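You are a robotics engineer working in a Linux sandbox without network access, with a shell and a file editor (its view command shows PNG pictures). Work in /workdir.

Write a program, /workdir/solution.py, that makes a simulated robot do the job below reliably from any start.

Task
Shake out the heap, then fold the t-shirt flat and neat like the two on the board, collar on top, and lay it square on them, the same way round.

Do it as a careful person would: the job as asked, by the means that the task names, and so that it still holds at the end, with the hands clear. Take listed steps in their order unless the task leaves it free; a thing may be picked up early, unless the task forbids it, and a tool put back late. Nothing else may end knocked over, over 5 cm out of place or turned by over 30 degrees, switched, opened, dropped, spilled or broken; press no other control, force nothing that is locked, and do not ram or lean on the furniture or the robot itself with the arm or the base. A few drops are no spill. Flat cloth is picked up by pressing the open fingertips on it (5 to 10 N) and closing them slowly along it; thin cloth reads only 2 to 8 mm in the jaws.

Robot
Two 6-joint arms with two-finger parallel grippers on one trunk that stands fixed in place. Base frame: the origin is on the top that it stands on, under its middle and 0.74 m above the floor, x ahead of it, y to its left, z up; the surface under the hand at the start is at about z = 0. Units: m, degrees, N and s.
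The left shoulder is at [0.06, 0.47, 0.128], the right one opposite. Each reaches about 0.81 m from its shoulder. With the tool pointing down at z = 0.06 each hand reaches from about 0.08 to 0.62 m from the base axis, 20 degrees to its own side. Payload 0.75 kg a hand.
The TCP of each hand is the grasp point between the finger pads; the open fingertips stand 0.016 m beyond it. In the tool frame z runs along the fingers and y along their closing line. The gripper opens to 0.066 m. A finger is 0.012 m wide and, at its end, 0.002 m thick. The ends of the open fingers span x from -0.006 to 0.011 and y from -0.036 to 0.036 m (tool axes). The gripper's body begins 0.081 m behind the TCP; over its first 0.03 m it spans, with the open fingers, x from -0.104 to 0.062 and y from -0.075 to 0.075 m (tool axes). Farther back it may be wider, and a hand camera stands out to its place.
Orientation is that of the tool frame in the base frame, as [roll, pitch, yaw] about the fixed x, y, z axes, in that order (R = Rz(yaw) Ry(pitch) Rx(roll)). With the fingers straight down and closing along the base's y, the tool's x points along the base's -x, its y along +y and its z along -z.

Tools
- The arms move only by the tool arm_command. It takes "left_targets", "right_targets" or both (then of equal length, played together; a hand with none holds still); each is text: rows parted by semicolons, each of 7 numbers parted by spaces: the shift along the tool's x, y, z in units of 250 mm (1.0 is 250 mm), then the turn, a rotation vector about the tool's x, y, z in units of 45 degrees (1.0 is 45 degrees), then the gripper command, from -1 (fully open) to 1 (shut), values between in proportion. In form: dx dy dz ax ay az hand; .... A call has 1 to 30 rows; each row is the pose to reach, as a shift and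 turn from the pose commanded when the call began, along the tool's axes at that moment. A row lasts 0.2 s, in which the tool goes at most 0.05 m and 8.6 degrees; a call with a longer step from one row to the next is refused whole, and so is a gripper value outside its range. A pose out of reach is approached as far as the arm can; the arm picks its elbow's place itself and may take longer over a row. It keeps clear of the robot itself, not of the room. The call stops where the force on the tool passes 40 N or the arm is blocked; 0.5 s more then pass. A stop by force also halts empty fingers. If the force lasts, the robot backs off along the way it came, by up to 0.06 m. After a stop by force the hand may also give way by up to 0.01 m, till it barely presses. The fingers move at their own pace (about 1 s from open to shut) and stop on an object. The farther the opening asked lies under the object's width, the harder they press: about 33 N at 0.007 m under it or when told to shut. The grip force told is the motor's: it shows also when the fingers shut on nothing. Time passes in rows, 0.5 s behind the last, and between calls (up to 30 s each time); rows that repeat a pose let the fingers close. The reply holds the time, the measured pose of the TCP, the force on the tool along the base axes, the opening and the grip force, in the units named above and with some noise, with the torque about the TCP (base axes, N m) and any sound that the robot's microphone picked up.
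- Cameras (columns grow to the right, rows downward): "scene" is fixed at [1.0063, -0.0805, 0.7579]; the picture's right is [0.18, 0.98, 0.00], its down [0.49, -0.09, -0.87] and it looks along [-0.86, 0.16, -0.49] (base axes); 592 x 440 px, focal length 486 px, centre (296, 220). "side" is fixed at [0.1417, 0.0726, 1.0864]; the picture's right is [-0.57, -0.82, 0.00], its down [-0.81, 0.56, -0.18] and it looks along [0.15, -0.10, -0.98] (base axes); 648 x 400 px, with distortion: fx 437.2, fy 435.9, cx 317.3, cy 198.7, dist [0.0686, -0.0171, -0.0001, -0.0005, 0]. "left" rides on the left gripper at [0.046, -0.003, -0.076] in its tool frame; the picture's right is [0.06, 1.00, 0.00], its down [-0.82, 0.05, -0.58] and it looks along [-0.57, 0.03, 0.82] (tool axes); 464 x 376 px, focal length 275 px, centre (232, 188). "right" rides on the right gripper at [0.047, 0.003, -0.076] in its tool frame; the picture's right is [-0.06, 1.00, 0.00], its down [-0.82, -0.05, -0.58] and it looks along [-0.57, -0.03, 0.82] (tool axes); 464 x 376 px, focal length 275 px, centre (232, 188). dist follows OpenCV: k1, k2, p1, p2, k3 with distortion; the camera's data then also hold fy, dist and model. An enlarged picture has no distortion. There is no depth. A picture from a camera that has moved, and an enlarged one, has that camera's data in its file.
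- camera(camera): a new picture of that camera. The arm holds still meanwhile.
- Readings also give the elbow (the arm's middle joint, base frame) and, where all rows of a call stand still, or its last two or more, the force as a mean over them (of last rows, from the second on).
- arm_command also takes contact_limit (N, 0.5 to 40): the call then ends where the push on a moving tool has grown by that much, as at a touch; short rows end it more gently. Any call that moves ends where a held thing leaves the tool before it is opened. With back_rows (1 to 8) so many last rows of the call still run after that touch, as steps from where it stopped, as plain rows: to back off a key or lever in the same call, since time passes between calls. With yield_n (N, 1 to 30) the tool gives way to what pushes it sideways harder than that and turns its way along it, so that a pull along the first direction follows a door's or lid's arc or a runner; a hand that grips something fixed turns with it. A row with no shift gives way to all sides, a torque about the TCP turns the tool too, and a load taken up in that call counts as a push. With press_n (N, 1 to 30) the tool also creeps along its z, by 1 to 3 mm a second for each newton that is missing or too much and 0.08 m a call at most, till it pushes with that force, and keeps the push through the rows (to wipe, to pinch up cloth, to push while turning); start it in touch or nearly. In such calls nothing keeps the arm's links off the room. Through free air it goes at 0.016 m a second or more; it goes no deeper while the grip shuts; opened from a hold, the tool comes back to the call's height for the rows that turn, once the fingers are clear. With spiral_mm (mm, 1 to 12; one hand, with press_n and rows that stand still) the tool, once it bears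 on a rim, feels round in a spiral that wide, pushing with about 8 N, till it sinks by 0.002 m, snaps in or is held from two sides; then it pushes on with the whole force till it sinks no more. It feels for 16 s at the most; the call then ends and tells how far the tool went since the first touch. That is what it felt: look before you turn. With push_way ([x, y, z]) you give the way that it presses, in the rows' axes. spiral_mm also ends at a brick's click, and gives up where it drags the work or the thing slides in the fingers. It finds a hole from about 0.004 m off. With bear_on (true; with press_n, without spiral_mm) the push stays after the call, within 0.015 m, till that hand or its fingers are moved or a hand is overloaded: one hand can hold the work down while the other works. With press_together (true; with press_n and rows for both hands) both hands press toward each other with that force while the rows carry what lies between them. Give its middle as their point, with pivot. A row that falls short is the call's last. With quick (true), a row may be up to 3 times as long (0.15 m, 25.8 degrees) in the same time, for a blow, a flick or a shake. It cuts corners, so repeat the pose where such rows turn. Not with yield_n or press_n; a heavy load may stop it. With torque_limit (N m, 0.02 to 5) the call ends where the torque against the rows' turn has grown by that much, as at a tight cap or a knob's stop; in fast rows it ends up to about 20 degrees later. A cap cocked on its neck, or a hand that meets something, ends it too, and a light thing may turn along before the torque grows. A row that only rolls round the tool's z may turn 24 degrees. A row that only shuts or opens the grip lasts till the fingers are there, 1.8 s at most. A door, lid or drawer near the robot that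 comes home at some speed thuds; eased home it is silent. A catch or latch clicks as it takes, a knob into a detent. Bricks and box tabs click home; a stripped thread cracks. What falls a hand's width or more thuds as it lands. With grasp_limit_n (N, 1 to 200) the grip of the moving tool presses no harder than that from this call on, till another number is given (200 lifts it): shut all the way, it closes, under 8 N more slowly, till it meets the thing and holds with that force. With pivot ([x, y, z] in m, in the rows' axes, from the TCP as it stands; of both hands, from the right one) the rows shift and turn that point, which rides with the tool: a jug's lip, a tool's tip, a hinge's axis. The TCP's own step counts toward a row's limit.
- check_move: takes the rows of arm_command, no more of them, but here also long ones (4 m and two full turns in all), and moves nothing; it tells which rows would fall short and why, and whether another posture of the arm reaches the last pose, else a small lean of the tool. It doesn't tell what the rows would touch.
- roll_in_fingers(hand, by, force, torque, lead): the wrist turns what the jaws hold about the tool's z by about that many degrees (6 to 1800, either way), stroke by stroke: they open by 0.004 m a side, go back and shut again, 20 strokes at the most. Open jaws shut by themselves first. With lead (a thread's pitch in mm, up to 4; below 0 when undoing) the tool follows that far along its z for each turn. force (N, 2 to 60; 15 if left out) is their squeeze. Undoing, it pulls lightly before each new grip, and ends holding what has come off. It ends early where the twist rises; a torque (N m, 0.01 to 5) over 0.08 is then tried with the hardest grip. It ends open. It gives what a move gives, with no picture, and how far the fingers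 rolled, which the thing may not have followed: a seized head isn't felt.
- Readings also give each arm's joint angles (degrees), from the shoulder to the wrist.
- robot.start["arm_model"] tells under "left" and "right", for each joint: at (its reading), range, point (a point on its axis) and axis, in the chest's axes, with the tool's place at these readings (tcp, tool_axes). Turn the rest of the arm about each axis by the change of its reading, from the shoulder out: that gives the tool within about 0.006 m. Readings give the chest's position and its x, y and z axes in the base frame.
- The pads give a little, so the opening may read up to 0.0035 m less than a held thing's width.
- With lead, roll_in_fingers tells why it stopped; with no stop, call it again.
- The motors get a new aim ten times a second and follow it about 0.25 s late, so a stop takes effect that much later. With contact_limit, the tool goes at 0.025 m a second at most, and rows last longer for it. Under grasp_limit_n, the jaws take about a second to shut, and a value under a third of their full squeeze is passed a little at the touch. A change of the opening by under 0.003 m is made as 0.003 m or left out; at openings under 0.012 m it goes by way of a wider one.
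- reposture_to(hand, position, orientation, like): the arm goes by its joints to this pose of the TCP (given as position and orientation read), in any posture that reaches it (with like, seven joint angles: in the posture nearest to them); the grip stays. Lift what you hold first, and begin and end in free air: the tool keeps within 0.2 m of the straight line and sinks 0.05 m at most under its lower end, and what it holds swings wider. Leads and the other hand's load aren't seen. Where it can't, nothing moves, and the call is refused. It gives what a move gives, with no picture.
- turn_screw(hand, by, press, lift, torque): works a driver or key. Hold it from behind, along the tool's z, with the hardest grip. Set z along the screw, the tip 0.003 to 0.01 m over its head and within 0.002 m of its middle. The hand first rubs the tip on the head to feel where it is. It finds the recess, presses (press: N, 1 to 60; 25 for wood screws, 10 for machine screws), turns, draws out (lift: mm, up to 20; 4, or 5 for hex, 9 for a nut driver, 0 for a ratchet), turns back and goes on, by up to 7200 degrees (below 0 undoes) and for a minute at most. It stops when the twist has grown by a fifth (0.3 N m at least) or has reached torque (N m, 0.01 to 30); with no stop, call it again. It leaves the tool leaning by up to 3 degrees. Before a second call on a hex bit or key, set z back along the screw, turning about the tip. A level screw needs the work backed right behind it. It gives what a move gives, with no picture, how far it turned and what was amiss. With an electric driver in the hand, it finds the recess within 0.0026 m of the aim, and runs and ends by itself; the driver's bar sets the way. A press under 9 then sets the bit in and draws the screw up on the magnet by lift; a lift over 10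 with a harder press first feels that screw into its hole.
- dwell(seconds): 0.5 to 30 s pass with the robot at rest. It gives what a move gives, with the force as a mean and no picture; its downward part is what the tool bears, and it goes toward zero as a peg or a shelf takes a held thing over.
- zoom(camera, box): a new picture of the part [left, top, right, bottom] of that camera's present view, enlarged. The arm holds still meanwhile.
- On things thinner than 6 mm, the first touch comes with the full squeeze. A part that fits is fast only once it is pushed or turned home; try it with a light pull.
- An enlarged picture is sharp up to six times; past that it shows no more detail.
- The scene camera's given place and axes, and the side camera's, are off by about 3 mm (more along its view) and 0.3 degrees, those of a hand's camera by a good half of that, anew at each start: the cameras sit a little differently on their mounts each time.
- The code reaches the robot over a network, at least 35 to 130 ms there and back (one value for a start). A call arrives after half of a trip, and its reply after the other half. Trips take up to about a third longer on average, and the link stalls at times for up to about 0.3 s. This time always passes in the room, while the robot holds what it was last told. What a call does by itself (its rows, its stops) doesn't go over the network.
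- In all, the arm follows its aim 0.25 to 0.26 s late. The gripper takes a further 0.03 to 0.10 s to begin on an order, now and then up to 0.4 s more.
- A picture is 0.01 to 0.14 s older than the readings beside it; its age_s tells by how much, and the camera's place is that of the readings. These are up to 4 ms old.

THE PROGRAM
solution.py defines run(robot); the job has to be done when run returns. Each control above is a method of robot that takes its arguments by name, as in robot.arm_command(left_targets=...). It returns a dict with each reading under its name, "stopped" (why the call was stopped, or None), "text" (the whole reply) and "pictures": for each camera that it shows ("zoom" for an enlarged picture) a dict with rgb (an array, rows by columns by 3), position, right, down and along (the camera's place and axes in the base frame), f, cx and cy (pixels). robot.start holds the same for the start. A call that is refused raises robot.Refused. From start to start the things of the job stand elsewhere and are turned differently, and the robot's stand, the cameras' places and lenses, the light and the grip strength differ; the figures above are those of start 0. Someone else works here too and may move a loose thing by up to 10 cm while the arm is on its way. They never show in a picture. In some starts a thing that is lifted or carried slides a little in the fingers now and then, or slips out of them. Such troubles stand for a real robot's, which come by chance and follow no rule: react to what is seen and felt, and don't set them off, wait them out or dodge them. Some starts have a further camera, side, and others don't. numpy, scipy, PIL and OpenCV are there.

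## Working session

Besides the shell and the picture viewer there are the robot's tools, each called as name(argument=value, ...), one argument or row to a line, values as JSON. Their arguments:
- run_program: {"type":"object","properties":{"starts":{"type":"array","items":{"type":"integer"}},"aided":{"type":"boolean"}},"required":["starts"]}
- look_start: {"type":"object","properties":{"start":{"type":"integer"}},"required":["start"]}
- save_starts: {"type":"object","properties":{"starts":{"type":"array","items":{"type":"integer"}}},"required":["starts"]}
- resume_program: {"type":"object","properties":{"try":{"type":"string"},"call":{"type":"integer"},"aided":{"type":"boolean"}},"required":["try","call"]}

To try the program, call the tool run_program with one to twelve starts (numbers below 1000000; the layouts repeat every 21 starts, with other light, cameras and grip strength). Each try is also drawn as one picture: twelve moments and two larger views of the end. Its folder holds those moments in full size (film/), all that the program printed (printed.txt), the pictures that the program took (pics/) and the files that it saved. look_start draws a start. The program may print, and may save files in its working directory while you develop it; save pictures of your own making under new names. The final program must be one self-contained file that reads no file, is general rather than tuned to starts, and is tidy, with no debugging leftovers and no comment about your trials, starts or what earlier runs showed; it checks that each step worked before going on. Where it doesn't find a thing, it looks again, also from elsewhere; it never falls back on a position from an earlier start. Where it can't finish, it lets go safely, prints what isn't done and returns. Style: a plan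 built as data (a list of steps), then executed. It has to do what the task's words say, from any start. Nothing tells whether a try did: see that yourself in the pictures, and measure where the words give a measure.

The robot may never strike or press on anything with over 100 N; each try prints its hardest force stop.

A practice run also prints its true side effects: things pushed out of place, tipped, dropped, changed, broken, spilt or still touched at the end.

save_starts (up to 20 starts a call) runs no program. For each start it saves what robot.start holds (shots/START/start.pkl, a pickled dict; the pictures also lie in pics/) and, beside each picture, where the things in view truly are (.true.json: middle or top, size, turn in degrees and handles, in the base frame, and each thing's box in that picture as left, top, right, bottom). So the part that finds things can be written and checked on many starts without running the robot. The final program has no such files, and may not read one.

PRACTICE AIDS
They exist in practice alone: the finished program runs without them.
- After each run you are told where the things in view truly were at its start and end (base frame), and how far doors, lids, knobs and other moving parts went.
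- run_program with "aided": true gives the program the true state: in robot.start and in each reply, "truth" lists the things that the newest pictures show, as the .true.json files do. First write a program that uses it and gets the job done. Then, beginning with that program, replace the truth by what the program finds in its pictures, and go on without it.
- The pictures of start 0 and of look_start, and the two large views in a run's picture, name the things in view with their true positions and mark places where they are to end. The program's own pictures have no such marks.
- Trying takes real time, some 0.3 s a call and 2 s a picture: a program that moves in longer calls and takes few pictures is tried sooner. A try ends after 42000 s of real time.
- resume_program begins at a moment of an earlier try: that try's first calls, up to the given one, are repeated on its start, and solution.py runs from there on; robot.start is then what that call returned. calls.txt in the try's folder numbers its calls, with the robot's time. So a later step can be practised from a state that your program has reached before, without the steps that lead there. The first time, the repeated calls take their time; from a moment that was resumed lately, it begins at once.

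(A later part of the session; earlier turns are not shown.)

run_program(
  starts=[0,1,2,4,5,8,13,15,16,17,18,20],
  aided=true,
)

```text
start 0: the program ran to its end; ended at 134 s after 116 calls; force stops 0; side effects: none; picture: runs/021_start0/film.png
truly, at the start (base frame, m): junior t-shirt middle [-0.008, -0.164, 0.035], its own corners (two of the hem, then the upper outer ends) [[-0.068, -0.217, 0.002], [-0.027, -0.151, 0.001], [0.073, -0.221, 0.001], [-0.102, -0.155, 0.003]], the middle of its top edge [0.094, -0.136, 0.002], 17% lying open; shirt tub middle [0.428, -0.277, 0.045], turned 36.0 degrees
truly, at the end (base frame, m): junior t-shirt middle [-0.008, -0.164, 0.035], its own corners (two of the hem, then the upper outer ends) [[-0.068, -0.217, 0.002], [-0.027, -0.151, 0.001], [0.073, -0.221, 0.001], [-0.102, -0.155, 0.003]], the middle of its top edge [0.094, -0.136, 0.002], 17% lying open; shirt tub middle [0.428, -0.277, 0.045], turned 36.0 degrees
variant {'FORCE': 6}
Done.
t=134 calls=116 wall=10 min

start 1: the program ran to its end; ended at 152 s after 124 calls; force stops 0; side effects: none; picture: runs/021_start1/film.png
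truly, at the start (base frame, m): junior t-shirt middle [0.027, -0.199, 0.035], its own corners (two of the hem, then the upper outer ends) [[-0.033, -0.253, 0.002], [0.008, -0.186, 0.001], [0.109, -0.256, 0.001], [-0.067, -0.19, 0.003]], the middle of its top edge [0.13, -0.172, 0.002], 17% lying open; shirt tub middle [0.446, -0.274, 0.045], turned 38.0 degrees
truly, at the end (base frame, m): junior t-shirt middle [0.027, -0.199, 0.035], its own corners (two of the hem, then the upper outer ends) [[-0.033, -0.253, 0.002], [0.008, -0.186, 0.001], [0.109, -0.256, 0.001], [-0.067, -0.19, 0.003]], the middle of its top edge [0.13, -0.172, 0.002], 17% lying open; shirt tub middle [0.446, -0.274, 0.045], turned 38.0 degrees
variant {'ALL_RIM': False}
Done.
t=152 calls=124 wall=11 min

start 2: the program ran to its end; ended at 209 s after 192 calls; force stops 0; side effects: none; picture: runs/021_start2/film.png
truly, at the start (base frame, m): junior t-shirt middle [0.027, -0.199, 0.035], its own corners (two of the hem, then the upper outer ends) [[-0.033, -0.253, 0.002], [0.008, -0.186, 0.001], [0.109, -0.256, 0.001], [-0.067, -0.19, 0.003]], the middle of its top edge [0.13, -0.172, 0.002], 17% lying open; shirt tub middle [0.463, -0.283, 0.045], turned 43.0 degrees
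truly, at the end (base frame, m): junior t-shirt middle [0.027, -0.199, 0.035], its own corners (two of the hem, then the upper outer ends) [[-0.033, -0.253, 0.002], [0.008, -0.186, 0.001], [0.109, -0.256, 0.001], [-0.067, -0.19, 0.003]], the middle of its top edge [0.13, -0.172, 0.002], 17% lying open; shirt tub middle [0.463, -0.283, 0.045], turned 43.0 degrees
variant {}
Done.
t=209 calls=192 wall=14 min

start 4: the program ran to its end; ended at 167 s after 140 calls; force stops 0; side effects: shirt board was pushed out of place; picture: runs/021_start4/film.png
truly, at the start (base frame, m): junior t-shirt middle [-0.041, -0.155, 0.035], its own corners (two of the hem, then the upper outer ends) [[0.019, -0.101, 0.002], [-0.022, -0.167, 0.001], [-0.123, -0.097, 0.001], [0.053, -0.164, 0.003]], the middle of its top edge [-0.144, -0.182, 0.002], 17% lying open; shirt tub middle [0.355, -0.306, 0.045], turned 42.0 degrees
truly, at the end (base frame, m): junior t-shirt middle [-0.041, -0.155, 0.035], its own corners (two of the hem, then the upper outer ends) [[0.019, -0.101, 0.002], [-0.022, -0.167, 0.001], [-0.123, -0.097, 0.001], [0.053, -0.164, 0.003]], the middle of its top edge [-0.144, -0.182, 0.002], 17% lying open; shirt tub middle [0.355, -0.306, 0.045], turned 42.0 degrees
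variant {}
t=141 n=117 Could not put the board back: a move fell short.
t=145 n=121 Could not put the board back: a move fell short.
t=150 n=125 Could not put the board back: a move fell short.
t=154 n=129 Could not put the board back: a move fell short.
Not done: put the board back.
t=167 calls=140 wall=12 min

start 5: the program ran to its end; ended at 59 s after 65 calls; force stops 0; side effects: shirt board is still touched; picture: runs/021_start5/film.png
truly, at the start (base frame, m): junior t-shirt middle [-0.041, -0.155, 0.035], its own corners (two of the hem, then the upper outer ends) [[0.019, -0.101, 0.002], [-0.022, -0.167, 0.001], [-0.123, -0.097, 0.001], [0.053, -0.164, 0.003]], the middle of its top edge [-0.144, -0.182, 0.002], 17% lying open; shirt tub middle [0.37, -0.245, 0.045], turned 48.0 degrees
truly, at the end (base frame, m): junior t-shirt middle [-0.041, -0.155, 0.035], its own corners (two of the hem, then the upper outer ends) [[0.019, -0.101, 0.002], [-0.022, -0.167, 0.001], [-0.123, -0.097, 0.001], [0.053, -0.164, 0.003]], the middle of its top edge [-0.144, -0.182, 0.002], 17% lying open; folded junior t-shirt middle [-0.266, 0.205, 0.04], turned -49.0 degrees; folded junior t-shirt middle [-0.27, 0.205, 0.019], turned -50.0 degrees; shirt board middle [-0.266, 0.204, 0.005], turned -49.0 degrees
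variant {}
t=39 n=39 Could not fetch: the pile is not found.
t=42 n=43 Could not fetch: a move fell short.
t=45 n=47 Could not fetch: a move fell short.
t=49 n=51 Could not fetch: a move fell short.
Not done: fetch, put the board back.
t=59 calls=65 wall=5 min

start 8: the program ran to its end; ended at 206 s after 165 calls; force stops 0; side effects: none; picture: runs/021_start8/film.png
truly, at the start (base frame, m): junior t-shirt middle [0.027, -0.199, 0.035], its own corners (two of the hem, then the upper outer ends) [[-0.033, -0.253, 0.002], [0.008, -0.186, 0.001], [0.109, -0.256, 0.001], [-0.067, -0.19, 0.003]], the middle of its top edge [0.13, -0.172, 0.002], 17% lying open; shirt tub middle [0.458, -0.271, 0.045], turned 57.0 degrees
truly, at the end (base frame, m): junior t-shirt middle [0.027, -0.199, 0.035], its own corners (two of the hem, then the upper outer ends) [[-0.033, -0.253, 0.002], [0.008, -0.186, 0.001], [0.109, -0.256, 0.001], [-0.067, -0.19, 0.003]], the middle of its top edge [0.13, -0.172, 0.002], 17% lying open; shirt tub middle [0.458, -0.271, 0.045], turned 57.0 degrees
variant {'FORCE': 6}
t=133 n=108 Could not put the board back: the rim of the board is not seen.
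Done.
t=206 calls=165 wall=15 min

start 13: the program ran to its end; ended at 58 s after 69 calls; force stops 0; side effects: shirt board was pushed out of place; shirt board is still touched; picture: runs/021_start13/film.png
truly, at the start (base frame, m): junior t-shirt middle [0.027, -0.199, 0.035], its own corners (two of the hem, then the upper outer ends) [[-0.033, -0.253, 0.002], [0.008, -0.186, 0.001], [0.109, -0.256, 0.001], [-0.067, -0.19, 0.003]], the middle of its top edge [0.13, -0.172, 0.002], 17% lying open; shirt tub middle [0.421, -0.289, 0.045], turned 22.0 degrees
truly, at the end (base frame, m): junior t-shirt middle [0.027, -0.199, 0.035], its own corners (two of the hem, then the upper outer ends) [[-0.033, -0.253, 0.002], [0.008, -0.186, 0.001], [0.109, -0.256, 0.001], [-0.067, -0.19, 0.003]], the middle of its top edge [0.13, -0.172, 0.002], 17% lying open; folded junior t-shirt middle [-0.218, 0.189, 0.04], turned -47.0 degrees; folded junior t-shirt middle [-0.222, 0.189, 0.019], turned -48.0 degrees; shirt board middle [-0.218, 0.189, 0.005], turned -48.0 degrees
variant {}
t=41 n=43 Could not fetch: the pile is not found.
t=43 n=47 Could not fetch: a move fell short.
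t=46 n=51 Could not fetch: a move fell short.
t=49 n=55 Could not fetch: a move fell short.
Not done: fetch, put the board back.
t=58 calls=69 wall=5 min

start 15: the program ran to its end; ended at 157 s after 129 calls; force stops 0; side effects: none; picture: runs/021_start15/film.png
truly, at the start (base frame, m): junior t-shirt middle [0.027, -0.199, 0.035], its own corners (two of the hem, then the upper outer ends) [[-0.033, -0.253, 0.002], [0.008, -0.186, 0.001], [0.109, -0.256, 0.001], [-0.067, -0.19, 0.003]], the middle of its top edge [0.13, -0.172, 0.002], 17% lying open; shirt tub middle [0.475, -0.32, 0.045], turned 38.0 degrees
truly, at the end (base frame, m): junior t-shirt middle [0.027, -0.199, 0.035], its own corners (two of the hem, then the upper outer ends) [[-0.033, -0.253, 0.002], [0.008, -0.186, 0.001], [0.109, -0.256, 0.001], [-0.067, -0.19, 0.003]], the middle of its top edge [0.13, -0.172, 0.002], 17% lying open; shirt tub middle [0.475, -0.32, 0.045], turned 38.0 degrees
variant {'ALL_RIM': False}
Done.
t=157 calls=129 wall=11 min

start 16: the program ran to its end; ended at 309 s after 275 calls; force stops 0; side effects: shirt board was pushed out of place; picture: runs/021_start16/film.png
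truly, at the start (base frame, m): junior t-shirt middle [-0.041, -0.155, 0.035], its own corners (two of the hem, then the upper outer ends) [[0.019, -0.101, 0.002], [-0.022, -0.167, 0.001], [-0.123, -0.097, 0.001], [0.053, -0.164, 0.003]], the middle of its top edge [-0.144, -0.182, 0.002], 17% lying open; shirt tub middle [0.395, -0.258, 0.045], turned 40.0 degrees
truly, at the end (base frame, m): junior t-shirt middle [-0.041, -0.155, 0.035], its own corners (two of the hem, then the upper outer ends) [[0.019, -0.101, 0.002], [-0.022, -0.167, 0.001], [-0.123, -0.097, 0.001], [0.053, -0.164, 0.003]], the middle of its top edge [-0.144, -0.182, 0.002], 17% lying open; shirt board middle [-0.132, 0.192, 0.005], turned -78.0 degrees; folded junior t-shirt middle [-0.153, 0.178, 0.019], turned -76.0 degrees; folded junior t-shirt middle [-0.152, 0.174, 0.04], turned -77.0 degrees; shirt tub middle [0.395, -0.258, 0.045], turned 40.0 degrees
variant {'ALL_RIM': False}
t=220 n=186 Could not put the board back: the board does not get to its place.
TIME UP
t=309 calls=275 wall=20 min

start 17: the program ran to its end; ended at 221 s after 183 calls; force stops 0; side effects: shirt board was pushed out of place; picture: runs/021_start17/film.png
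truly, at the start (base frame, m): junior t-shirt middle [-0.041, -0.155, 0.035], its own corners (two of the hem, then the upper outer ends) [[0.019, -0.101, 0.002], [-0.022, -0.167, 0.001], [-0.123, -0.097, 0.001], [0.053, -0.164, 0.003]], the middle of its top edge [-0.144, -0.182, 0.002], 17% lying open; shirt tub middle [0.364, -0.245, 0.045], turned 47.0 degrees
truly, at the end (base frame, m): junior t-shirt middle [-0.041, -0.155, 0.035], its own corners (two of the hem, then the upper outer ends) [[0.019, -0.101, 0.002], [-0.022, -0.167, 0.001], [-0.123, -0.097, 0.001], [0.053, -0.164, 0.003]], the middle of its top edge [-0.144, -0.182, 0.002], 17% lying open; shirt tub middle [0.364, -0.245, 0.045], turned 47.0 degrees
variant {'FORCE': 6}
t=204 n=163 Could not put the board back: a move fell short.
t=207 n=167 Could not put the board back: a move fell short.
t=210 n=171 Could not put the board back: a move fell short.
t=212 n=175 Could not put the board back: a move fell short.
Not done: put the board back.
t=221 calls=183 wall=16 min

start 18: the program ran to its end; ended at 193 s after 165 calls; force stops 0; side effects: shirt board was pushed out of place; picture: runs/021_start18/film.png
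truly, at the start (base frame, m): junior t-shirt middle [-0.041, -0.155, 0.035], its own corners (two of the hem, then the upper outer ends) [[0.019, -0.101, 0.002], [-0.022, -0.167, 0.001], [-0.123, -0.097, 0.001], [0.053, -0.164, 0.003]], the middle of its top edge [-0.144, -0.182, 0.002], 17% lying open; shirt tub middle [0.341, -0.228, 0.045], turned 42.0 degrees
truly, at the end (base frame, m): junior t-shirt middle [-0.041, -0.155, 0.035], its own corners (two of the hem, then the upper outer ends) [[0.019, -0.101, 0.002], [-0.022, -0.167, 0.001], [-0.123, -0.097, 0.001], [0.053, -0.164, 0.003]], the middle of its top edge [-0.144, -0.182, 0.002], 17% lying open; shirt tub middle [0.341, -0.228, 0.045], turned 42.0 degrees
variant {}
t=16 n=17 Could not fetch: a move fell short.
t=158 n=130 Could not fetch: the board does not get to its place.
t=170 n=143 Could not fetch: a move fell short.
t=184 n=157 Could not fetch: a move fell short.
Not done: fetch, put the board back.
t=193 calls=165 wall=13 min

start 20: the program ran to its end; ended at 124 s after 99 calls; force stops 0; side effects: none; picture: runs/021_start20/film.png
truly, at the start (base frame, m): junior t-shirt middle [-0.041, -0.155, 0.035], its own corners (two of the hem, then the upper outer ends) [[0.019, -0.101, 0.002], [-0.022, -0.167, 0.001], [-0.123, -0.097, 0.001], [0.053, -0.164, 0.003]], the middle of its top edge [-0.144, -0.182, 0.002], 17% lying open; shirt tub middle [0.368, -0.259, 0.045], turned 44.0 degrees
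truly, at the end (base frame, m): junior t-shirt middle [-0.041, -0.155, 0.035], its own corners (two of the hem, then the upper outer ends) [[0.019, -0.101, 0.002], [-0.022, -0.167, 0.001], [-0.123, -0.097, 0.001], [0.053, -0.164, 0.003]], the middle of its top edge [-0.144, -0.182, 0.002], 17% lying open; shirt tub middle [0.368, -0.259, 0.045], turned 44.0 degrees
variant {}
Done.
t=124 calls=99 wall=9 min
```

```bash
cd /workdir; ls runs | tail -14; cat dev/p20.py
```

```text
020_start5
020_start8
021_start0
021_start1
021_start13
021_start15
021_start16
021_start17
021_start18
021_start2
021_start20
021_start4
021_start5
021_start8


def p_fetch(job):
    job.look(); job.view.cloth[:] = False; job.view.cloth[5:9, 5:9] = True
    DRAG['press_n'] = FORCE
    if ALL_RIM: job.board.top = PILE_TOP + 0.0001
    if 'stroke' not in vars(job.board):
        stroke = job.board.stroke
        def stroke2(poses):
            stroke(poses)
            r = job.arms.robot.camera(camera='left')
            say('  AT', r3(job.arms.measured('left')), *[f"{t['name'][:1]}={t['centre'][:2]},{t['yaw'] + 90}" for t in r.get('truth') or [] if 'board' in t['name'] or 'folded' in t['name']])
        job.board.stroke = stroke2
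    job.fetch()
    job.board.top = PILE_TOP + 0.0001
Job.p_fetch = p_fetch
PLAN[:] = [PLAN[0], ('fetch', p_fetch, p_fetch), PLAN[-1]]
SETBACKS, FORCE, ALL_RIM = 3, 9, True
```

```bash
cd /workdir; cat src/a_base.py src/f_board.py
```

```text
"""Shake out a heaped T-shirt, fold it and lay it on the pile of folded ones.

Lengths are in metres and angles in degrees, in the robot's base frame. A place on the shirt
is given as (s, t) from its middle: t runs toward the collar, s to the right of that, seen from above.
"""
import contextlib
import functools
import itertools

import cv2
import numpy as np
from scipy import ndimage, optimize
from scipy.spatial.transform import Rotation

# The robot.
HANDS = ('left', 'right')
SHOULDER = {'left': np.array([0.06, 0.47, 0.128]), 'right': np.array([0.06, -0.47, 0.128])}
UPPER_ARM, FOREARM, HAND, FINGERTIP = 0.3058, 0.3, 0.2, 0.016
JAWS, EMPTY_JAWS, ROW_TIME = 0.066, 0.0004, 0.2
CLUTTER = 0.095  # nothing on the table stands higher
MAST = [((0, 0, 0), (0, 0, 0.05), 0.05), ((0, 0, 0.08), (-0.16, 0, 0.58), 0.032), ((-0.135, -0.04, 0.67), (-0.135, 0, 0.67), 0.075)]
HAND_BALLS = np.array([(0, -0.018, -0.01, 0.012), (0, 0.018, -0.01, 0.012), (0, -0.035, -0.056, 0.02), (0, 0.035, -0.056, 0.02),
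                       (0, -0.05, -0.115, 0.028), (0, 0.05, -0.115, 0.028), (-0.077, 0, -0.115, 0.03), (0.04, 0, -0.11, 0.024),
                       (0, 0, -0.165, 0.04), (0, 0, -0.216, 0.035)])

# The shirt: half of its body, one sleeve, and the folded ones on the pile.
SIDE, HEM, COLLAR = 0.168, -0.24, 0.22
PRINT_HEIGHT, PRINT_AREA = 0.088, 0.0037  # from the line of letters on its front to the foot of the number
BODY = np.array([(0, HEM), (SIDE, HEM), (SIDE, 0.185), (0.054, COLLAR), (0, 0.2)])
SLEEVE = np.array([(SIDE, 0.06), (0.212, 0.035), (0.265, 0.135), (SIDE, 0.185)])
FOLDED, PILE_TOP, THICKNESS = np.array([0.215, 0.244]), 0.05, 0.025
BOARD, BOARD_TOP = np.array([0.24, 0.29]), 0.009
INSET, PINCH = 0.02, 0.036  # an edge is pinched this far inside, from this opening
MIDWAY, FOOT = (HEM + COLLAR) / 2, 0.033  # the t of its middle and of the foot of the number
CROSS_FOLD, SIDE_FOLD = 0.003, 0.094  # the lines by which it is lifted to be folded
FOLD_GRIPS = np.array([0.022, 0.152])  # a side fold is held that far from the cross fold
SIDE_GRIPS = np.array([(0.154, -0.226), (0.15, 0.168)])  # by the hem and by the shoulder
HEM_HOLD, SIDE_HOLD = 0.297, 0.378  # hands that far apart keep the hem or a side taut

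# The map of the table: rows run along x, columns along y.
CELL, ORIGIN, CELLS = 0.0025, np.array([-0.58, -0.52]), 480
GRID = ORIGIN + CELL * np.stack(np.mgrid[:CELLS, :CELLS], -1)


class Trouble(Exception):
    """A step did not work as planned."""


class Miss(Trouble):
    """A step did not get hold of the shirt, and can simply be begun again."""


class Slip(Trouble):
    """The cloth has left a hand."""


def require(condition, complaint):
    if not condition:
        raise Trouble(complaint)


def unit(v):
    return np.asarray(v, float) / (np.linalg.norm(v, axis=-1, keepdims=True) + 1e-12)


def heading(angle):
    return np.stack([np.cos(np.radians(angle)), np.sin(np.radians(angle))], -1)


def bearing(v):
    v = np.asarray(v)
    return np.degrees(np.arctan2(v[..., 1], v[..., 0]))


def wrap(angle, period=360):
    return (angle + period / 2) % period - period / 2


def distance(a, b):
    return np.linalg.norm(np.asarray(a) - b, axis=-1)


def raised(xy, z):
    xy = np.asarray(xy, float)
    return np.concatenate([xy, np.zeros_like(xy[..., :1]) + np.asarray(z)[..., None]], -1)


def from_segment(points, a, b):
    a, along = np.asarray(a, float), np.subtract(b, a)
    share = np.clip((points - a) @ along / (along @ along + 1e-12), 0, 1)
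    return distance(points, a + share[..., None] * along)


def lookup(field, xy):
    cell = np.clip(np.rint((np.asarray(xy)[..., :2] - ORIGIN) / CELL).astype(int), 0, CELLS - 1)
    return field[cell[..., 0], cell[..., 1]]


def painted(polygon):
    cells = np.rint((np.asarray(polygon)[:, ::-1] - ORIGIN[::-1]) / CELL * 16).astype(np.int32)
    return cv2.fillPoly(np.zeros((CELLS, CELLS), np.uint8), [cells], 1, shift=4) > 0


def depth_in(mask):
    """Distance from the mask's border: positive inside, negative outside."""
    inside, outside = (cv2.distanceTransform(m.astype(np.uint8), cv2.DIST_L2, 5) for m in (mask, ~mask))
    return np.clip(np.where(mask, inside - 0.5, 0.5 - outside) * CELL, -9, 9)


def grown(mask, by):
    return depth_in(mask) > -by


def largest(mask, weight=None):
    labels, count = ndimage.label(mask)
    if not count:
        return mask
    return labels == 1 + np.argmax(ndimage.sum(mask if weight is None else weight, labels, range(1, count + 1)))


def hull(mask):
    return painted(cv2.convexHull(GRID[mask].astype(np.float32))[:, 0]) if mask.any() else mask


def area(mask):
    return mask.sum() * CELL ** 2


class Frame:
    """Places (s, t) on the table: t runs from the origin in the direction of the angle, s to the right of it."""

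    def __init__(self, origin, angle):
        self.origin, self.angle = np.array(origin, float), angle
        self.axes = heading(np.array([angle - 90, angle]))

    def place(self, local):
        return self.origin + np.asarray(local) @ self.axes

    def local(self, place):
        return (np.asarray(place) - self.origin) @ self.axes.T


BAY = Frame((0.015, 0.18), -5)  # beside the mast, where both hands reach the pile


def lattice(half_s, half_t, step):
    s, t = (np.linspace(-half, half, 2 * int(round(half / step)) + 1) for half in (half_s, half_t))
    return np.stack(np.meshgrid(s, t), -1).reshape(-1, 2)


def corners(frame, size):
    return frame.place(np.array([(-1, -1), (1, -1), (1, 1), (-1, 1)]) * size / 2)


def best_frame(rate, middle, angles, reach, step):
    """The best of the frames near a place, and its rating. rate is given a map from local places to rows of places."""
    origins, best = middle + lattice(reach, reach, step), (-np.inf, None)
    for angle in angles:
        ratings = rate(lambda local: origins[:, None] + Frame((0, 0), angle).place(np.reshape(local, (-1, 2))))
        if ratings.max() > best[0]:
            best = ratings.max(), Frame(origins[ratings.argmax()], angle)
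    return best[1], best[0]


SHOWN, TAPER = np.array([0.205, 0.231]), 0.06  # the pile's outline, which narrows toward its lower end
NAME = 0.018  # the line of letters lies that far above the middle of a folded shirt
STEPS = np.arange(14) * 0.015  # how far a stroke has gone
DRIFT = 0.12  # a stroke may go astray by that share of its length
DRAG = dict(press_n=9, push_way=np.array([0, 0, -1]))
GYRATION = 0.18  # friction holds the board back as if at that radius
RIM = 0.124  # the t of the board's bare rim, beyond the collars
LOOKOUT = pose((-0.09, 0.172, 0.4), tilt=35, lean=5, roll=-150, opening=JAWS)  # the left hand's camera looks down on the bay


class Glimpse:
    """The pile as a camera shows it near where it is expected: the rays to its outline and the places of its print."""

    def __init__(self, sight, tint, expected, margin, fingertips=None):
        self.eye, self.pivot = sight.eye, fingertips
        searched = sight.seen & sight.behind(expected, margin)
        red = sight.coloured(tint) & searched
        self.cloth = largest(closed(red, 0.012), red)
        require(area(self.cloth) > 0.008, 'the pile is not seen')
        self.marks = GRID[(depth_in(self.cloth) > 0.008) & (sight.light > -0.45) & (sight.strength < 0.2)]
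        edge = outline(self.cloth)[::2]
        fingers = grown(depth_in((sight.light < -0.75) & (sight.strength < 0.25)) > 0.018, 0.022)
        hidden = ~searched | (~sight.clear if fingertips is None else fingers)
        self.rays = raised(edge[~lookup(grown(hidden, 0.006), edge)], sight.height) - sight.eye

    def places(self, rays, height, tilt=(0, 0, 0)):
        """Where rays meet a level. A hand is turned by an unknown tilt about its fingertips."""
        eye = self.eye
        if self.pivot is not None:
            turn = Rotation.from_rotvec(tilt)
            eye, rays = self.pivot + turn.apply(eye - self.pivot), turn.apply(rays)
        return eye[:2] + rays[:, :2] * ((height - eye[2]) / rays[:, 2:])

    def rough_frame(self):
        """The print lies toward the hem."""
        require(len(self.marks) > 20, 'the way round of the pile is not seen')
        middle, _, angle = cv2.minAreaRect(GRID[self.cloth].astype(np.float32))
        away = bearing(middle - self.marks.mean(0))
        return Frame(middle, away + wrap(angle - away, 90))


def outside(glimpses, pile, top, size=SHOWN, tilt=(0, 0, 0)):
    """How far each ray passes outside the pile, along s and along t, at the level where it comes closest."""
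    levels = [np.vstack([glimpse.places(glimpse.rays, height, tilt) for glimpse in glimpses]) for height in np.linspace(0.018, top - 0.01, 3)]
    local = pile.local(levels)
    off = abs(local) - size / 2 + np.maximum(-local[..., 1:], 0) * (TAPER, 0)
    return off[off.max(2).argmin(0), np.arange(off.shape[1])]


def fit_pile(glimpses, guess, top):
    """The pile's frame that agrees best with the glimpses, and the tilt of the hand."""
    def off(values):
        return outside(glimpses, Frame(values[:2], values[2]), top, values[3:5], values[5:])

    def misses(values):
        return np.r_[off(values).max(1), (values[3:5] - SHOWN).repeat(20) * 0.3, values[5:] * 0.1]

    require(sum(len(glimpse.rays) for glimpse in glimpses) > 40, 'the pile is not seen')
    values = [*guess.origin, guess.angle, *SHOWN, 0, 0, 0]
    for loss in ('soft_l1', 'cauchy'):
        values = optimize.least_squares(misses, values, loss=loss, f_scale=0.003, x_scale=[1, 1, 300, 1, 1, 3, 3, 3]).x
    fitting = (abs(off(values)) < 0.006) & (off(values) < 0.006).all(1, keepdims=True)
    require(fitting.any(1).mean() > 0.5 and fitting.sum(0).min() > 20, 'the pile is not made out')
    return Frame(values[:2], values[2]), values[5:]


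class Strokes:
    """The ways to drag the board with fingertips that press on a surface and lean. A stroke takes a hitch some way, both
    in the board's own axes, and so moves the board along an arc. Places are complex here: t - is."""

    def __init__(self, hitches, surface, closings, leans):
        self.surface, self.stances = surface, np.transpose(list(itertools.product(closings, leans)))
        s, t, self.ways = np.transpose([(s, t, way) for s, t in hitches for way in range(0, 360, 15)])
        self.hitches, way = t - 1j * s, np.exp(1j * np.radians(self.ways))
        rates = (self.hitches.conj() * way).imag / (GYRATION ** 2 + abs(self.hitches) ** 2)
        self.turns = rates[:, None] * STEPS
        self.shifts = (way - 1j * rates * self.hitches)[:, None] * STEPS * np.exp(0.5j * self.turns) * np.sinc(self.turns / 2 / np.pi)

    def frames(self, start, kind, steps):
        shifts = self.shifts[kind, :steps + 1]
        return [Frame(start.place((-shift.imag, shift.real)), start.angle + np.degrees(turn)) for shift, turn in zip(shifts, self.turns[kind])]

    def hitch(self, kind):
        return -self.hitches[kind].imag, self.hitches[kind].real

    def poses(self, kind, frames):
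        """The left hand's poses for a stroke through the frames."""
        ways, leans = self.stances
        poses = np.stack([standing('left', raised(frame.place(self.hitch(kind)), self.surface), frame.angle + ways, leans, PINCH)
                          for frame in frames], 1)
        gaps = clearance('left', poses.reshape(-1, 7), []).reshape(len(poses), -1).min(1)
        best = np.argmin(60 * np.maximum(0.025 - gaps, 0) + abs(leans - leans[0]) / 20 + (poses[:, :, ROLL] ** 2).max(1) / 130 ** 2)
        require(gaps[best] > 0.004, 'the hand has no room')
        return poses[best]

    def search(self, start, goal, discs):
        """The first strokes (kind, steps) of the best ways to the goal that keep the board off the discs (x, y, radius)."""
        places, angles, costs = np.array([complex(*start.origin)]), np.radians([start.angle]), np.zeros(1)
        firsts, found = None, []
        for _ in range(4):
            places = places[:, None, None] + np.exp(1j * angles)[:, None, None] * self.shifts
            angles = angles[:, None, None] + self.turns
            facing = np.exp(1j * angles)
            hand = places + facing * self.hitches[:, None]
            lack = np.maximum(abs(abs(hand - complex(*SHOULDER['left'][:2])) - 0.38) - 0.18, 0) + np.maximum(0.11 - abs(hand + 0.01), 0)
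            for x, y, radius in discs:
                local = (complex(x, y) - places) / facing
                gap = np.hypot(np.maximum(abs(local.real) - BOARD[1] / 2, 0), np.maximum(abs(local.imag) - BOARD[0] / 2, 0))
                lack += np.maximum(radius + DRIFT * STEPS - gap, 0)
            costs = (costs[:, None, None] + 0.02 + 0.1 * STEPS + 4 * lack.cumsum(2) + (STEPS == 0)).ravel()
            places, angles = places.ravel(), angles.ravel()
            left = np.hypot(abs(places - complex(*goal.origin)), 0.1 * wrap(angles - np.radians(goal.angle), 2 * np.pi))
            best = np.argsort(costs + left)[:30000]
            cells = np.rint(np.column_stack([places[best].real, places[best].imag, 0.25 * angles[best]]) / 0.015)
            best = best[np.sort(np.unique(cells, axis=0, return_index=True)[1])[:600000 // self.turns.size]]
            firsts = best if firsts is None else firsts[best // self.turns.size]
            places, angles, costs = places[best], angles[best], costs[best]
            found += zip(costs + 3 * left[best], firsts)
        return [divmod(first, len(STEPS)) for first in dict.fromkeys(first for _, first in sorted(found))]


class Board:
    """Finds the board with the pile, and slides it about with the left hand. Only that hand reaches it where it belongs."""

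    def __init__(self, arms, eyes, hands):
        self.arms, self.eyes, self.hands = arms, eyes, hands
        self.home, self.top, self.lag = None, PILE_TOP, 0.01
        self.by_pile = Strokes(lattice(0.065, 0.08, 0.07), PILE_TOP, range(0, 360, 45), (0, -15, 15))
        self.by_rim = Strokes([(s, RIM) for s in (-0.09, -0.045, 0, 0.045, 0.09)], BOARD_TOP, [-90], (-25, -18, -32))

    def glimpse_from(self, there, expected, margin):
        self.arms.move(*self.hands.release(['left']), leg({'left': there}, 0.5, swing=True), leg({'left': there}, rows=2))
        return Glimpse(self.eyes.sight('left', self.top - 0.005), self.eyes.tint, expected, margin, self.arms.measured('left')[:3])

    def glimpse(self, expected, margin, back, height):
        """Look at a place with the left hand's camera, from nearer its shoulder."""
        back = min(back, distance(expected.origin, SHOULDER['left'][:2]) - 0.21)
        spot = Frame(expected.origin, azimuth('left', expected.origin)).place((0, -back))
        tilt = max(bearing((height + 0.045, back + 0.046)) - 47, -22)
        return self.glimpse_from(pose(raised(spot, height), tilt=tilt, opening=JAWS), expected, margin)

    def from_afar(self, expected, margin):
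        """The glimpses of the fixed cameras."""
        self.hands.park()
        glimpses = []
        for camera in self.eyes.cameras:
            with contextlib.suppress(Trouble):
                glimpses.append(Glimpse(self.eyes.sight(camera, self.top - 0.005), self.eyes.tint, expected, margin))
        return glimpses

    def locate(self, expected, margin=0.05):
        """Find the pile near where it is expected: with the fixed cameras and, if they do not make it out, the hand's as well."""
        glimpses = self.from_afar(expected, margin)
        with contextlib.suppress(Trouble):
            return self.eyes.note_pile(fit_pile(glimpses, expected, self.top)[0])
        glimpses += [self.glimpse(expected, margin + 0.03, *view) for view in ((0.2, 0.27), (0.1, 0.27), (0.2, 0.13))]
        self.eyes.note_pile(fit_pile(glimpses, expected, self.top)[0])

    def find(self):
        """Find the pile afresh: first where it was, or where the fixed cameras saw other cloth, then all round behind the mast."""
        seen = sorted((GRID[blob].mean(0) for blob in blobs(self.eyes.elsewhere & grown(self.eyes.top, 0.1), 0.004)), key=np.linalg.norm)
        guesses = [place for place in seen if distance(place, SHOULDER['left'][:2]) < 0.65][:1]
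        guesses += [SHOULDER['left'][:2] + 0.45 * heading(angle) for angle in (-135, -165, -110)]
        for guess in ([self.eyes.pile.origin] if self.eyes.pile else []) + guesses:
            with contextlib.suppress(Trouble):
                middle = GRID[self.glimpse(Frame(guess, 0), 0.15, 0.2, 0.27).cloth].mean(0)
                return self.locate(self.glimpse(Frame(middle, 0), 0.12, 0.2, 0.27).rough_frame())
        raise Trouble('the pile is not found')

    def track(self, expected):
        """Find the pile where it is expected, or else afresh."""
        try:
            self.locate(expected)
        except Trouble:
            self.find()

    def rim_place(self, hitch, height):
        """Where a hitch lies, as the board's wooden border shows at that height to the hand just above it."""
        def rate(place):
            return lookup(closeness, place(border)).sum(1) - 100 * distance(place(hitch)[:, 0], pile.place(hitch))

        sight, pile, half = self.eyes.sight('left', height), self.eyes.pile, BOARD / 2 - 0.002
        near = sight.seen & (distance(GRID, pile.place(hitch)) < 0.1)
        table = near & (sight.light >= np.percentile(sight.light[near], 85))
        red, yellow = -np.diff(sight.tint - np.median(sight.tint[table], 0)).transpose(2, 0, 1)
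        wood = sight.seen & (yellow > 0.12) & (red > 0) & (red < 1.6 * yellow) & (sight.light > sight.light[table].mean() - 1)
        closeness, border = ndimage.gaussian_filter(wood * 2.0, 1.5), lattice(*half, 0.005)
        border = border[(abs(border) > half - 0.001).any(1)]
        board, rating = best_frame(rate, pile.origin, pile.angle + np.arange(-15, 15.1, 1.5), 0.05, 0.002)
        require(rating > 8, 'the rim of the board is not seen')
        return board.place(hitch)

    def press(self, spot):
        """Lower the fingertips onto a spot and press till they sink no more."""
        self.arms.move(leg({'left': changed(spot, z=spot[Z] + 0.013)}, 0.08))
        for _ in range(4):
            before = self.arms.aim['left']
            self.arms.move(leg({'left': before}, rows=6), **DRAG)
            if before[Z] - self.arms.aim['left'][Z] < 0.004:
                break

    def hitch_on(self, spot, hitch):
        """Set the fingertips on a hitch. The rim is narrow: aim at it by eye, and see that they have come down on it."""
        fingers, outward = tool_axes('left', spot[None])[0, :, 2], self.eyes.pile.axes[1]
        above, near = ({'left': spot + pose(fingers / fingers[2] * height + (0, 0, 0.013))} for height in (0.13, 0.035))
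        self.arms.move(*self.hands.release(['left']), leg(above, 0.6, swing=True), leg(near, 0.3), leg(near))
        place = self.rim_place(hitch, BOARD_TOP) if hitch[1] == RIM else spot[:2]
        spot = changed(spot, xy=place + self.arms.aim['left'][:2] - self.arms.measured('left')[:2])
        for _ in range(3):
            self.press(spot)
            tip = self.arms.measured('left')
            beyond = (tip[:2] - self.rim_place(hitch, tip[Z] - 0.005)) @ outward if hitch[1] == RIM else 0
            if beyond < 0.007:
                return
            self.arms.move(leg({'left': changed(tip, z=spot[Z] + 0.03, opening=PINCH)}, 0.15))
            spot[:2] -= min(beyond, 0.012) * outward
        raise Trouble('the fingers do not come down on the rim')

    def stroke(self, poses):
        """Take the board along under the pressing fingertips. Overshoot by what the arm lags."""
        poses[:, :3] += self.arms.aim['left'][:3] - poses[0, :3]
        way, end = unit(poses[-1, :2] - poses[-2, :2]), poses[-1, :2]
        beyond = changed(poses[-1], xy=end + self.lag * way)
        self.arms.move(*(leg({'left': p}, 0.1) for p in [*poses[1:], beyond, beyond]), **DRAG)
        self.lag = np.clip(self.lag + (end - self.arms.aim['left'][:2]) @ way, 0.005, 0.03)

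    def pat(self, places):
        """Pat the top shirt down at these places of the pile."""
        legs, pile = self.hands.release(['left']), self.eyes.pile
        for place in pile.place(places):
            down = self.hands.pinches({'left': (place, pile.axes[1])}, leeway=0, surface=PILE_TOP)[0]['left']
            down = changed(down, opening=0.05)
            up = {'left': changed(down, z=self.top + 0.05)}
            legs += [leg(up, 0.45), leg({'left': down}, 0.2), leg({'left': down}), leg(up, 0.2)]
        self.arms.move(*legs)

    def judge(self):
        """How much of the print shows on the pile, how far it is off its middle and turned, and along what length cloth juts out."""
        glimpse = self.glimpse_from(LOOKOUT, self.eyes.pile, 0.11)
        require(len(glimpse.marks) > 20, 'the front of the shirt does not show')
        pile, tilt = fit_pile([glimpse], self.eyes.pile, self.top)
        marks = glimpse.places(raised(glimpse.marks, self.top - 0.005) - glimpse.eye, self.top, tilt)
        name = lettering(marks, pile.angle)
        jutting = 2 * CELL * (outside([glimpse], pile, self.top, FOLDED, tilt).max(1) > 0.02).sum()
        return len(marks) * CELL ** 2, pile.local(name.origin) - (0, NAME), wrap(name.angle - pile.angle), jutting

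    def is_at(self, goal, shift, turn):
        return distance(self.eyes.pile.origin, goal.origin) < shift and abs(wrap(self.eyes.pile.angle - goal.angle)) < turn

    def bring(self, goal, shift, turn, cloth=()):
        """Slide the board till it is that near the goal, looking after each stroke. It keeps off the robot and the cloth.
        Once the shirt is on the pile, the fingers would spoil it there and take the rim instead."""
        discs = [(0, 0, MAST[0][2] + 0.004), (*SHOULDER['left'][:2], 0.118)] + [(*place, 0.008) for place in cloth]
        strokes = self.by_rim if self.top > PILE_TOP else self.by_pile
        for _ in range(9):
            if self.is_at(goal, shift, turn):
                return
            for kind, steps in strokes.search(self.eyes.pile, goal, discs)[:30]:
                frames = strokes.frames(self.eyes.pile, kind, steps)
                with contextlib.suppress(Trouble):
                    poses = strokes.poses(kind, frames)
                    break
            else:
                raise Trouble('there is no way to move the board')
            self.hitch_on(poses[0], strokes.hitch(kind))
            self.stroke(poses)
            self.track(frames[-1])
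        require(self.is_at(goal, shift, turn), 'the board does not get to its place')
```

```bash
cd /workdir; cat src/b_arms.py
```

```text
# Poses. A pose is the place of the fingertips, three angles and the opening of the jaws. The tilt leans
# the fingers away from their shoulder, the lean sideways, and the roll turns the hand about them.
X, Y, Z, TILT, LEAN, ROLL, OPENING = range(7)


def pose(place, tilt=0, lean=0, roll=0, opening=0):
    return np.array([*place, tilt, lean, roll, opening], float)


def changed(old, xy=None, z=None, tilt=None, lean=None, roll=None, opening=None):
    new = old.copy()
    for part, value in zip((np.s_[:2], Z, TILT, LEAN, ROLL, OPENING), (xy, z, tilt, lean, roll, opening)):
        if value is not None:
            new[..., part] = value
    return new


def other(hand):
    return HANDS[hand == 'left']


def azimuth(hand, place):
    return bearing(np.asarray(place)[..., :2] - SHOULDER[hand][:2])


def tool_axes(hand, poses):
    angles = np.column_stack([azimuth(hand, poses), 180 - poses[:, TILT], poses[:, LEAN]])
    roll = Rotation.from_euler('z', poses[:, ROLL, None], degrees=True)
    return (Rotation.from_euler('ZYX', angles, degrees=True) * roll).as_matrix()


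def poses_from(hand, tip, axes, opening):
    """The poses with the fingertips at one place and the given stack of tool axes."""
    own = Rotation.from_euler('z', -azimuth(hand, tip), degrees=True) * Rotation.from_matrix(axes)
    return np.array([pose(tip, wrap(180 - a), b, c, opening) for a, b, c in own.as_euler('YXZ', degrees=True)])


def skeleton(hand, poses):
    """Tool axes, wrist and elbow for each pose, and whether the joints allow it."""
    axes = tool_axes(hand, poses)
    wrist = poses[:, :3] - (HAND + FINGERTIP) * axes[:, :, 2]
    arm = wrist - SHOULDER[hand]
    span = np.linalg.norm(arm, axis=1)
    out = np.linalg.norm(arm[:, :2], axis=1)
    upper = np.arctan2(out, arm[:, 2]) - np.arccos(np.clip((UPPER_ARM ** 2 + span ** 2 - FOREARM ** 2) / (2 * UPPER_ARM * span), -1, 1))
    elbow = SHOULDER[hand] + UPPER_ARM * raised(unit(arm[:, :2]) * np.sin(upper)[:, None], np.cos(upper))
    forearm, hinge = unit(wrist - elbow), unit(np.cross((0, 0, 1), arm))
    along, under, aside = ((way * axes[:, :, 2]).sum(1) for way in (forearm, np.cross(hinge, forearm), hinge))
    bend, twist = np.degrees([np.arccos(along.clip(-1, 1)), abs(np.arctan2(aside, under))])
    ahead = (arm[:, :2] * heading(azimuth(hand, poses))).sum(1)
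    allowed = (span < 0.598) & (span > 0.13) & (ahead > 0.08) & (abs(np.degrees(upper) + 5) < 82) & (bend > 9) & (bend < 121)
    return axes, wrist, elbow, allowed & (twist < 70) & (abs(poses[:, ROLL]) + twist < 165)


def balls(hand, poses):
    """The hand and its arm as balls: their centres for each pose, and their radii."""
    axes, wrist, elbow, _ = skeleton(hand, poses)
    centres = poses[:, None, :3] + np.einsum('nij,kj->nki', axes, HAND_BALLS[:, :3])
    links = [a + (b - a) * share for a, b in ((wrist, elbow), (elbow, SHOULDER[hand])) for share in np.arange(1, 7) / 6]
    return np.concatenate([centres, np.stack(links, 1)], 1), np.r_[HAND_BALLS[:, 3], [0.033] * len(links)]


def clearance(hand, poses, room):
    """The gap that each pose leaves to the robot and to the room: maps of the distance from things, with their heights."""
    centres, radii = balls(hand, poses)
    gaps = [from_segment(centres, a, b) - radii - radius for a, b, radius in MAST]
    centres, radii = centres[:, :len(HAND_BALLS)], HAND_BALLS[:, 3]
    for shoulder in SHOULDER.values():
        gaps.append(from_segment(centres, shoulder * [1, 1, -1], shoulder) - radii - 0.075)
        gaps.append(np.maximum(distance(centres[..., :2], shoulder[:2]) - 0.115, centres[..., 2] - 0.035) - radii)
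    gaps += [np.maximum(lookup(field, centres), centres[..., 2] - height) - radii for field, height in room]
    gaps.append((centres[..., 2] - radii)[:, 2:])
    _, wrist, _, allowed = skeleton(hand, poses)
    return np.where(allowed, np.minimum(np.concatenate(gaps, 1).min(1), 0.592 - distance(wrist, SHOULDER[hand])), -1)


def gap_between(poses):
    """The gap between the two arms, for each pair of their poses."""
    (a, radii), (b, _) = (balls(hand, poses[hand]) for hand in HANDS)
    squares = (a * a).sum(2)[:, :, None] + (b * b).sum(2)[:, None] - 2 * a @ b.transpose(0, 2, 1)
    return (np.sqrt(abs(squares)) - radii[:, None] - radii).min((1, 2))


def leg(poses, speed=0.25, swing=False, rows=1):
    """A stretch of a move: a pose for each moving hand, reached on a line or by a swing round its shoulder."""
    return dict(poses=poses, speed=speed, swing=swing, rows=rows)


SHARES = np.linspace(0, 1, 21)
SHIFTS = np.array([pose((0, 0, 0), tilt, lean) for tilt in range(-56, 81, 8) for lean in range(-36, 37, 12)])


def between(hand, start, end, swing):
    """Poses from start to end that bend round the mast. In a wide swing the arm draws in first, to pass the other arm."""
    poses = changed(start + (end - start) * SHARES[:, None], opening=end[OPENING])
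    centre, angles = SHOULDER[hand][:2], azimuth(hand, [start, end])
    if swing and np.ptp(angles) > 15:
        first, last = distance([start[:2], end[:2]], centre)
        radii = np.interp(SHARES, (0, 0.35, 0.65, 1), (first, min(first, 0.32), min(last, 0.32), last))
        poses[:, :2] = centre + heading(np.interp(SHARES, (0.2, 0.8), angles)) * radii[:, None]
    aside = poses[:, :2] - np.column_stack([np.interp(poses[:, Z], (0.08, 0.58), (0, MAST[1][1][0])), 0 * SHARES])
    gaps = distance(aside, 0)
    poses[:, :2] += unit(aside) * np.maximum(min(gaps[0], gaps[-1], 0.14) - gaps, 0)[:, None]
    return poses


def eased(hand, poses, rivals, room, margin):
    """The poses, tilted and leant as little and as smoothly as it takes to keep in reach and clear of the other arm's."""
    def gaps(own, others):
        return np.minimum(clearance(hand, own, room), gap_between({hand: own, other(hand): others}) - 0.008)

    plain = gaps(poses, rivals)
    short, possible = distance(poses[0, :3], poses[-1, :3]) < 0.05, clearance(hand, poses[-1:], [])[0] > margin - 0.014
    ends_well = possible and (short or plain[-1] > -0.01)
    if ends_well and (short or plain.min() >= min(plain[0], plain[-1], margin) - 0.002):
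        return poses
    trials = poses[1:, None] + SHIFTS
    trials[abs(trials[..., LEAN]) < 6, LEAN] = 0
    lack = np.clip(margin + 0.003 - gaps(trials.reshape(-1, 7), np.repeat(rivals[1:], len(SHIFTS), 0)), 0, 0.06)
    costs = 2000 * lack.reshape(len(trials), -1) + distance(SHIFTS, 0) / 50
    if ends_well:
        trials[-1], costs[-1] = poses[-1], 1000 * distance(SHIFTS, 0)
    changes = (distance(SHIFTS[:, None], SHIFTS) / 12) ** 2
    totals, onward = [changes[distance(SHIFTS, 0).argmin()] + costs[0]], 0
    for cost in costs[1:]:
        totals.append((totals[-1] + changes).min(1) + cost)
    for i in reversed(range(len(costs))):
        best = np.argmin(totals[i] + onward)
        poses[i + 1], onward = trials[i, best], changes[best]
    return poses


def path(start, legs, room, margin):
    """The poses of each hand, row by row, from the start poses on, and the number of the leg that each row belongs to."""
    rows, numbers = {hand: start[hand][None] for hand in HANDS}, [0]
    for number, stretch in enumerate(legs):
        fine = {hand: between(hand, rows[hand][-1], stretch['poses'].get(hand, rows[hand][-1]), stretch['swing']) for hand in HANDS}
        step, turn = min(stretch['speed'] * ROW_TIME, 0.14), np.clip(stretch['speed'] * 50, 7.5, 22)
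        effort = 1e-6
        for hand in stretch['poses']:
            poses = fine[hand] = eased(hand, fine[hand], fine[other(hand)], room, margin)
            turns = Rotation.from_matrix(tool_axes(hand, poses))
            effort = np.maximum(effort, distance(poses[1:, :3], poses[:-1, :3]) / step)
            effort = np.maximum(effort, np.degrees((turns[1:] * turns[:-1].inv()).magnitude()) / turn)
        effort = np.r_[0, effort.cumsum()]
        count = max(stretch['rows'], int(np.ceil(effort[-1] - 0.02)))
        marks = np.arange(1, count + 1) / count * effort[-1]
        for hand in HANDS:
            rows[hand] = np.vstack([rows[hand], np.column_stack([np.interp(marks, effort, part) for part in fine[hand].T])])
        numbers += [number] * count
    return rows, numbers


class Arms:
    """Moves the hands along legs and keeps track of what they were told and where they are."""

    def __init__(self, robot):
        self.robot, self.reading, self.room = robot, robot.start, []
        self.aim = {hand: self.measured(hand) for hand in HANDS}
        for hand in HANDS:
            self.aim[hand][OPENING] = JAWS if self.aim[hand][OPENING] > 0.02 else 0

    def measured(self, hand):
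        axes = Rotation.from_euler('xyz', self.reading[hand + '_orientation'], degrees=True).as_matrix()
        tip = self.reading[hand + '_position'] + FINGERTIP * axes[:, 2]
        return poses_from(hand, tip, axes[None], self.reading[hand + '_opening'])[0]

    def holds(self, hand):
        return self.aim[hand][OPENING] == 0 and self.reading[hand + '_opening'] > EMPTY_JAWS

    def move(self, *legs, **options):
        """Play the legs. Where an arm falls short, go on from there with a wider berth. Hands that press keep their poses."""
        for margin in [-np.inf] if 'press_n' in options else [0.012, 0.03, 0.045]:
            rows, numbers = path(self.aim, legs, self.room, margin)
            rows = {hand: rows[hand] for hand in HANDS if any(hand in stretch['poses'] for stretch in legs)}
            done = self.play(rows, options)
            if done == len(numbers) - 1:
                return
            off = sum(distance(poses[done:, :3], self.aim[hand][:3]) for hand, poses in rows.items())
            legs = legs[numbers[min(done + off.argmin() + 1, len(numbers) - 1)]:]
        raise Trouble('a move fell short')

    def play(self, rows, options):
        """Send the rows in as few calls as may be. Tells how many were surely reached."""
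        turns = [Rotation.from_matrix(tool_axes(hand, poses)) for hand, poses in rows.items()]
        first, total = 0, len(turns[0]) - 1
        while first < total:
            last = min(first + 30, total)
            while any((turn[first:last + 1] * turn[first].inv()).magnitude().max() > 2.9 for turn in turns):
                last -= 1
            if not self.send({hand: poses[first:last + 1] for hand, poses in rows.items()}, options):
                break
            first = last
        return first

    def send(self, rows, options):
        targets, quick = {}, False
        for hand, poses in rows.items():
            axes = tool_axes(hand, poses)
            shifts = (poses[:, :3] - FINGERTIP * axes[:, :, 2] - poses[0, :3] + FINGERTIP * axes[0, :, 2]) @ axes[0]
            turns = Rotation.from_matrix(axes[0].T @ axes)
            quick |= distance(shifts[1:], shifts[:-1]).max() > 0.0495 or (turns[1:] * turns[:-1].inv()).magnitude().max() > 0.148
            table = np.column_stack([shifts / 0.25, turns.as_rotvec() * 4 / np.pi, 1 - 2 * poses[:, OPENING] / JAWS])[1:]
            if 'push_way' in options:
                options = dict(options, push_way=(options['push_way'] @ axes[0]).round(4).tolist())
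            targets[hand + '_targets'] = '; '.join(' '.join(f'{value:.5f}' for value in row) for row in table)
        try:
            self.reading = self.robot.arm_command(**targets, **options, **({'quick': True} if quick else {}))
        except self.robot.Refused as refusal:
            raise Trouble(f'a move was refused: {refusal}')
        stopped, pressed = self.reading['stopped'], 'press_n' in options
        lag = max(distance(self.measured(hand)[:3], poses[-1, :3]) for hand, poses in rows.items())
        short = lag > (0.02 if 'out of reach' in self.reading['text'] else 0.08) and not pressed
        for hand, poses in rows.items():
            self.aim[hand] = poses[-1].copy()
            if stopped or short or pressed:
                self.aim[hand][:OPENING] = self.measured(hand)[:OPENING]
            if stopped or short:
                self.aim[hand][OPENING] = poses[np.argmin(distance(poses[:, :3], self.aim[hand][:3])), OPENING]
        require(not stopped, f'a move was stopped: {stopped}')
        return not short
```

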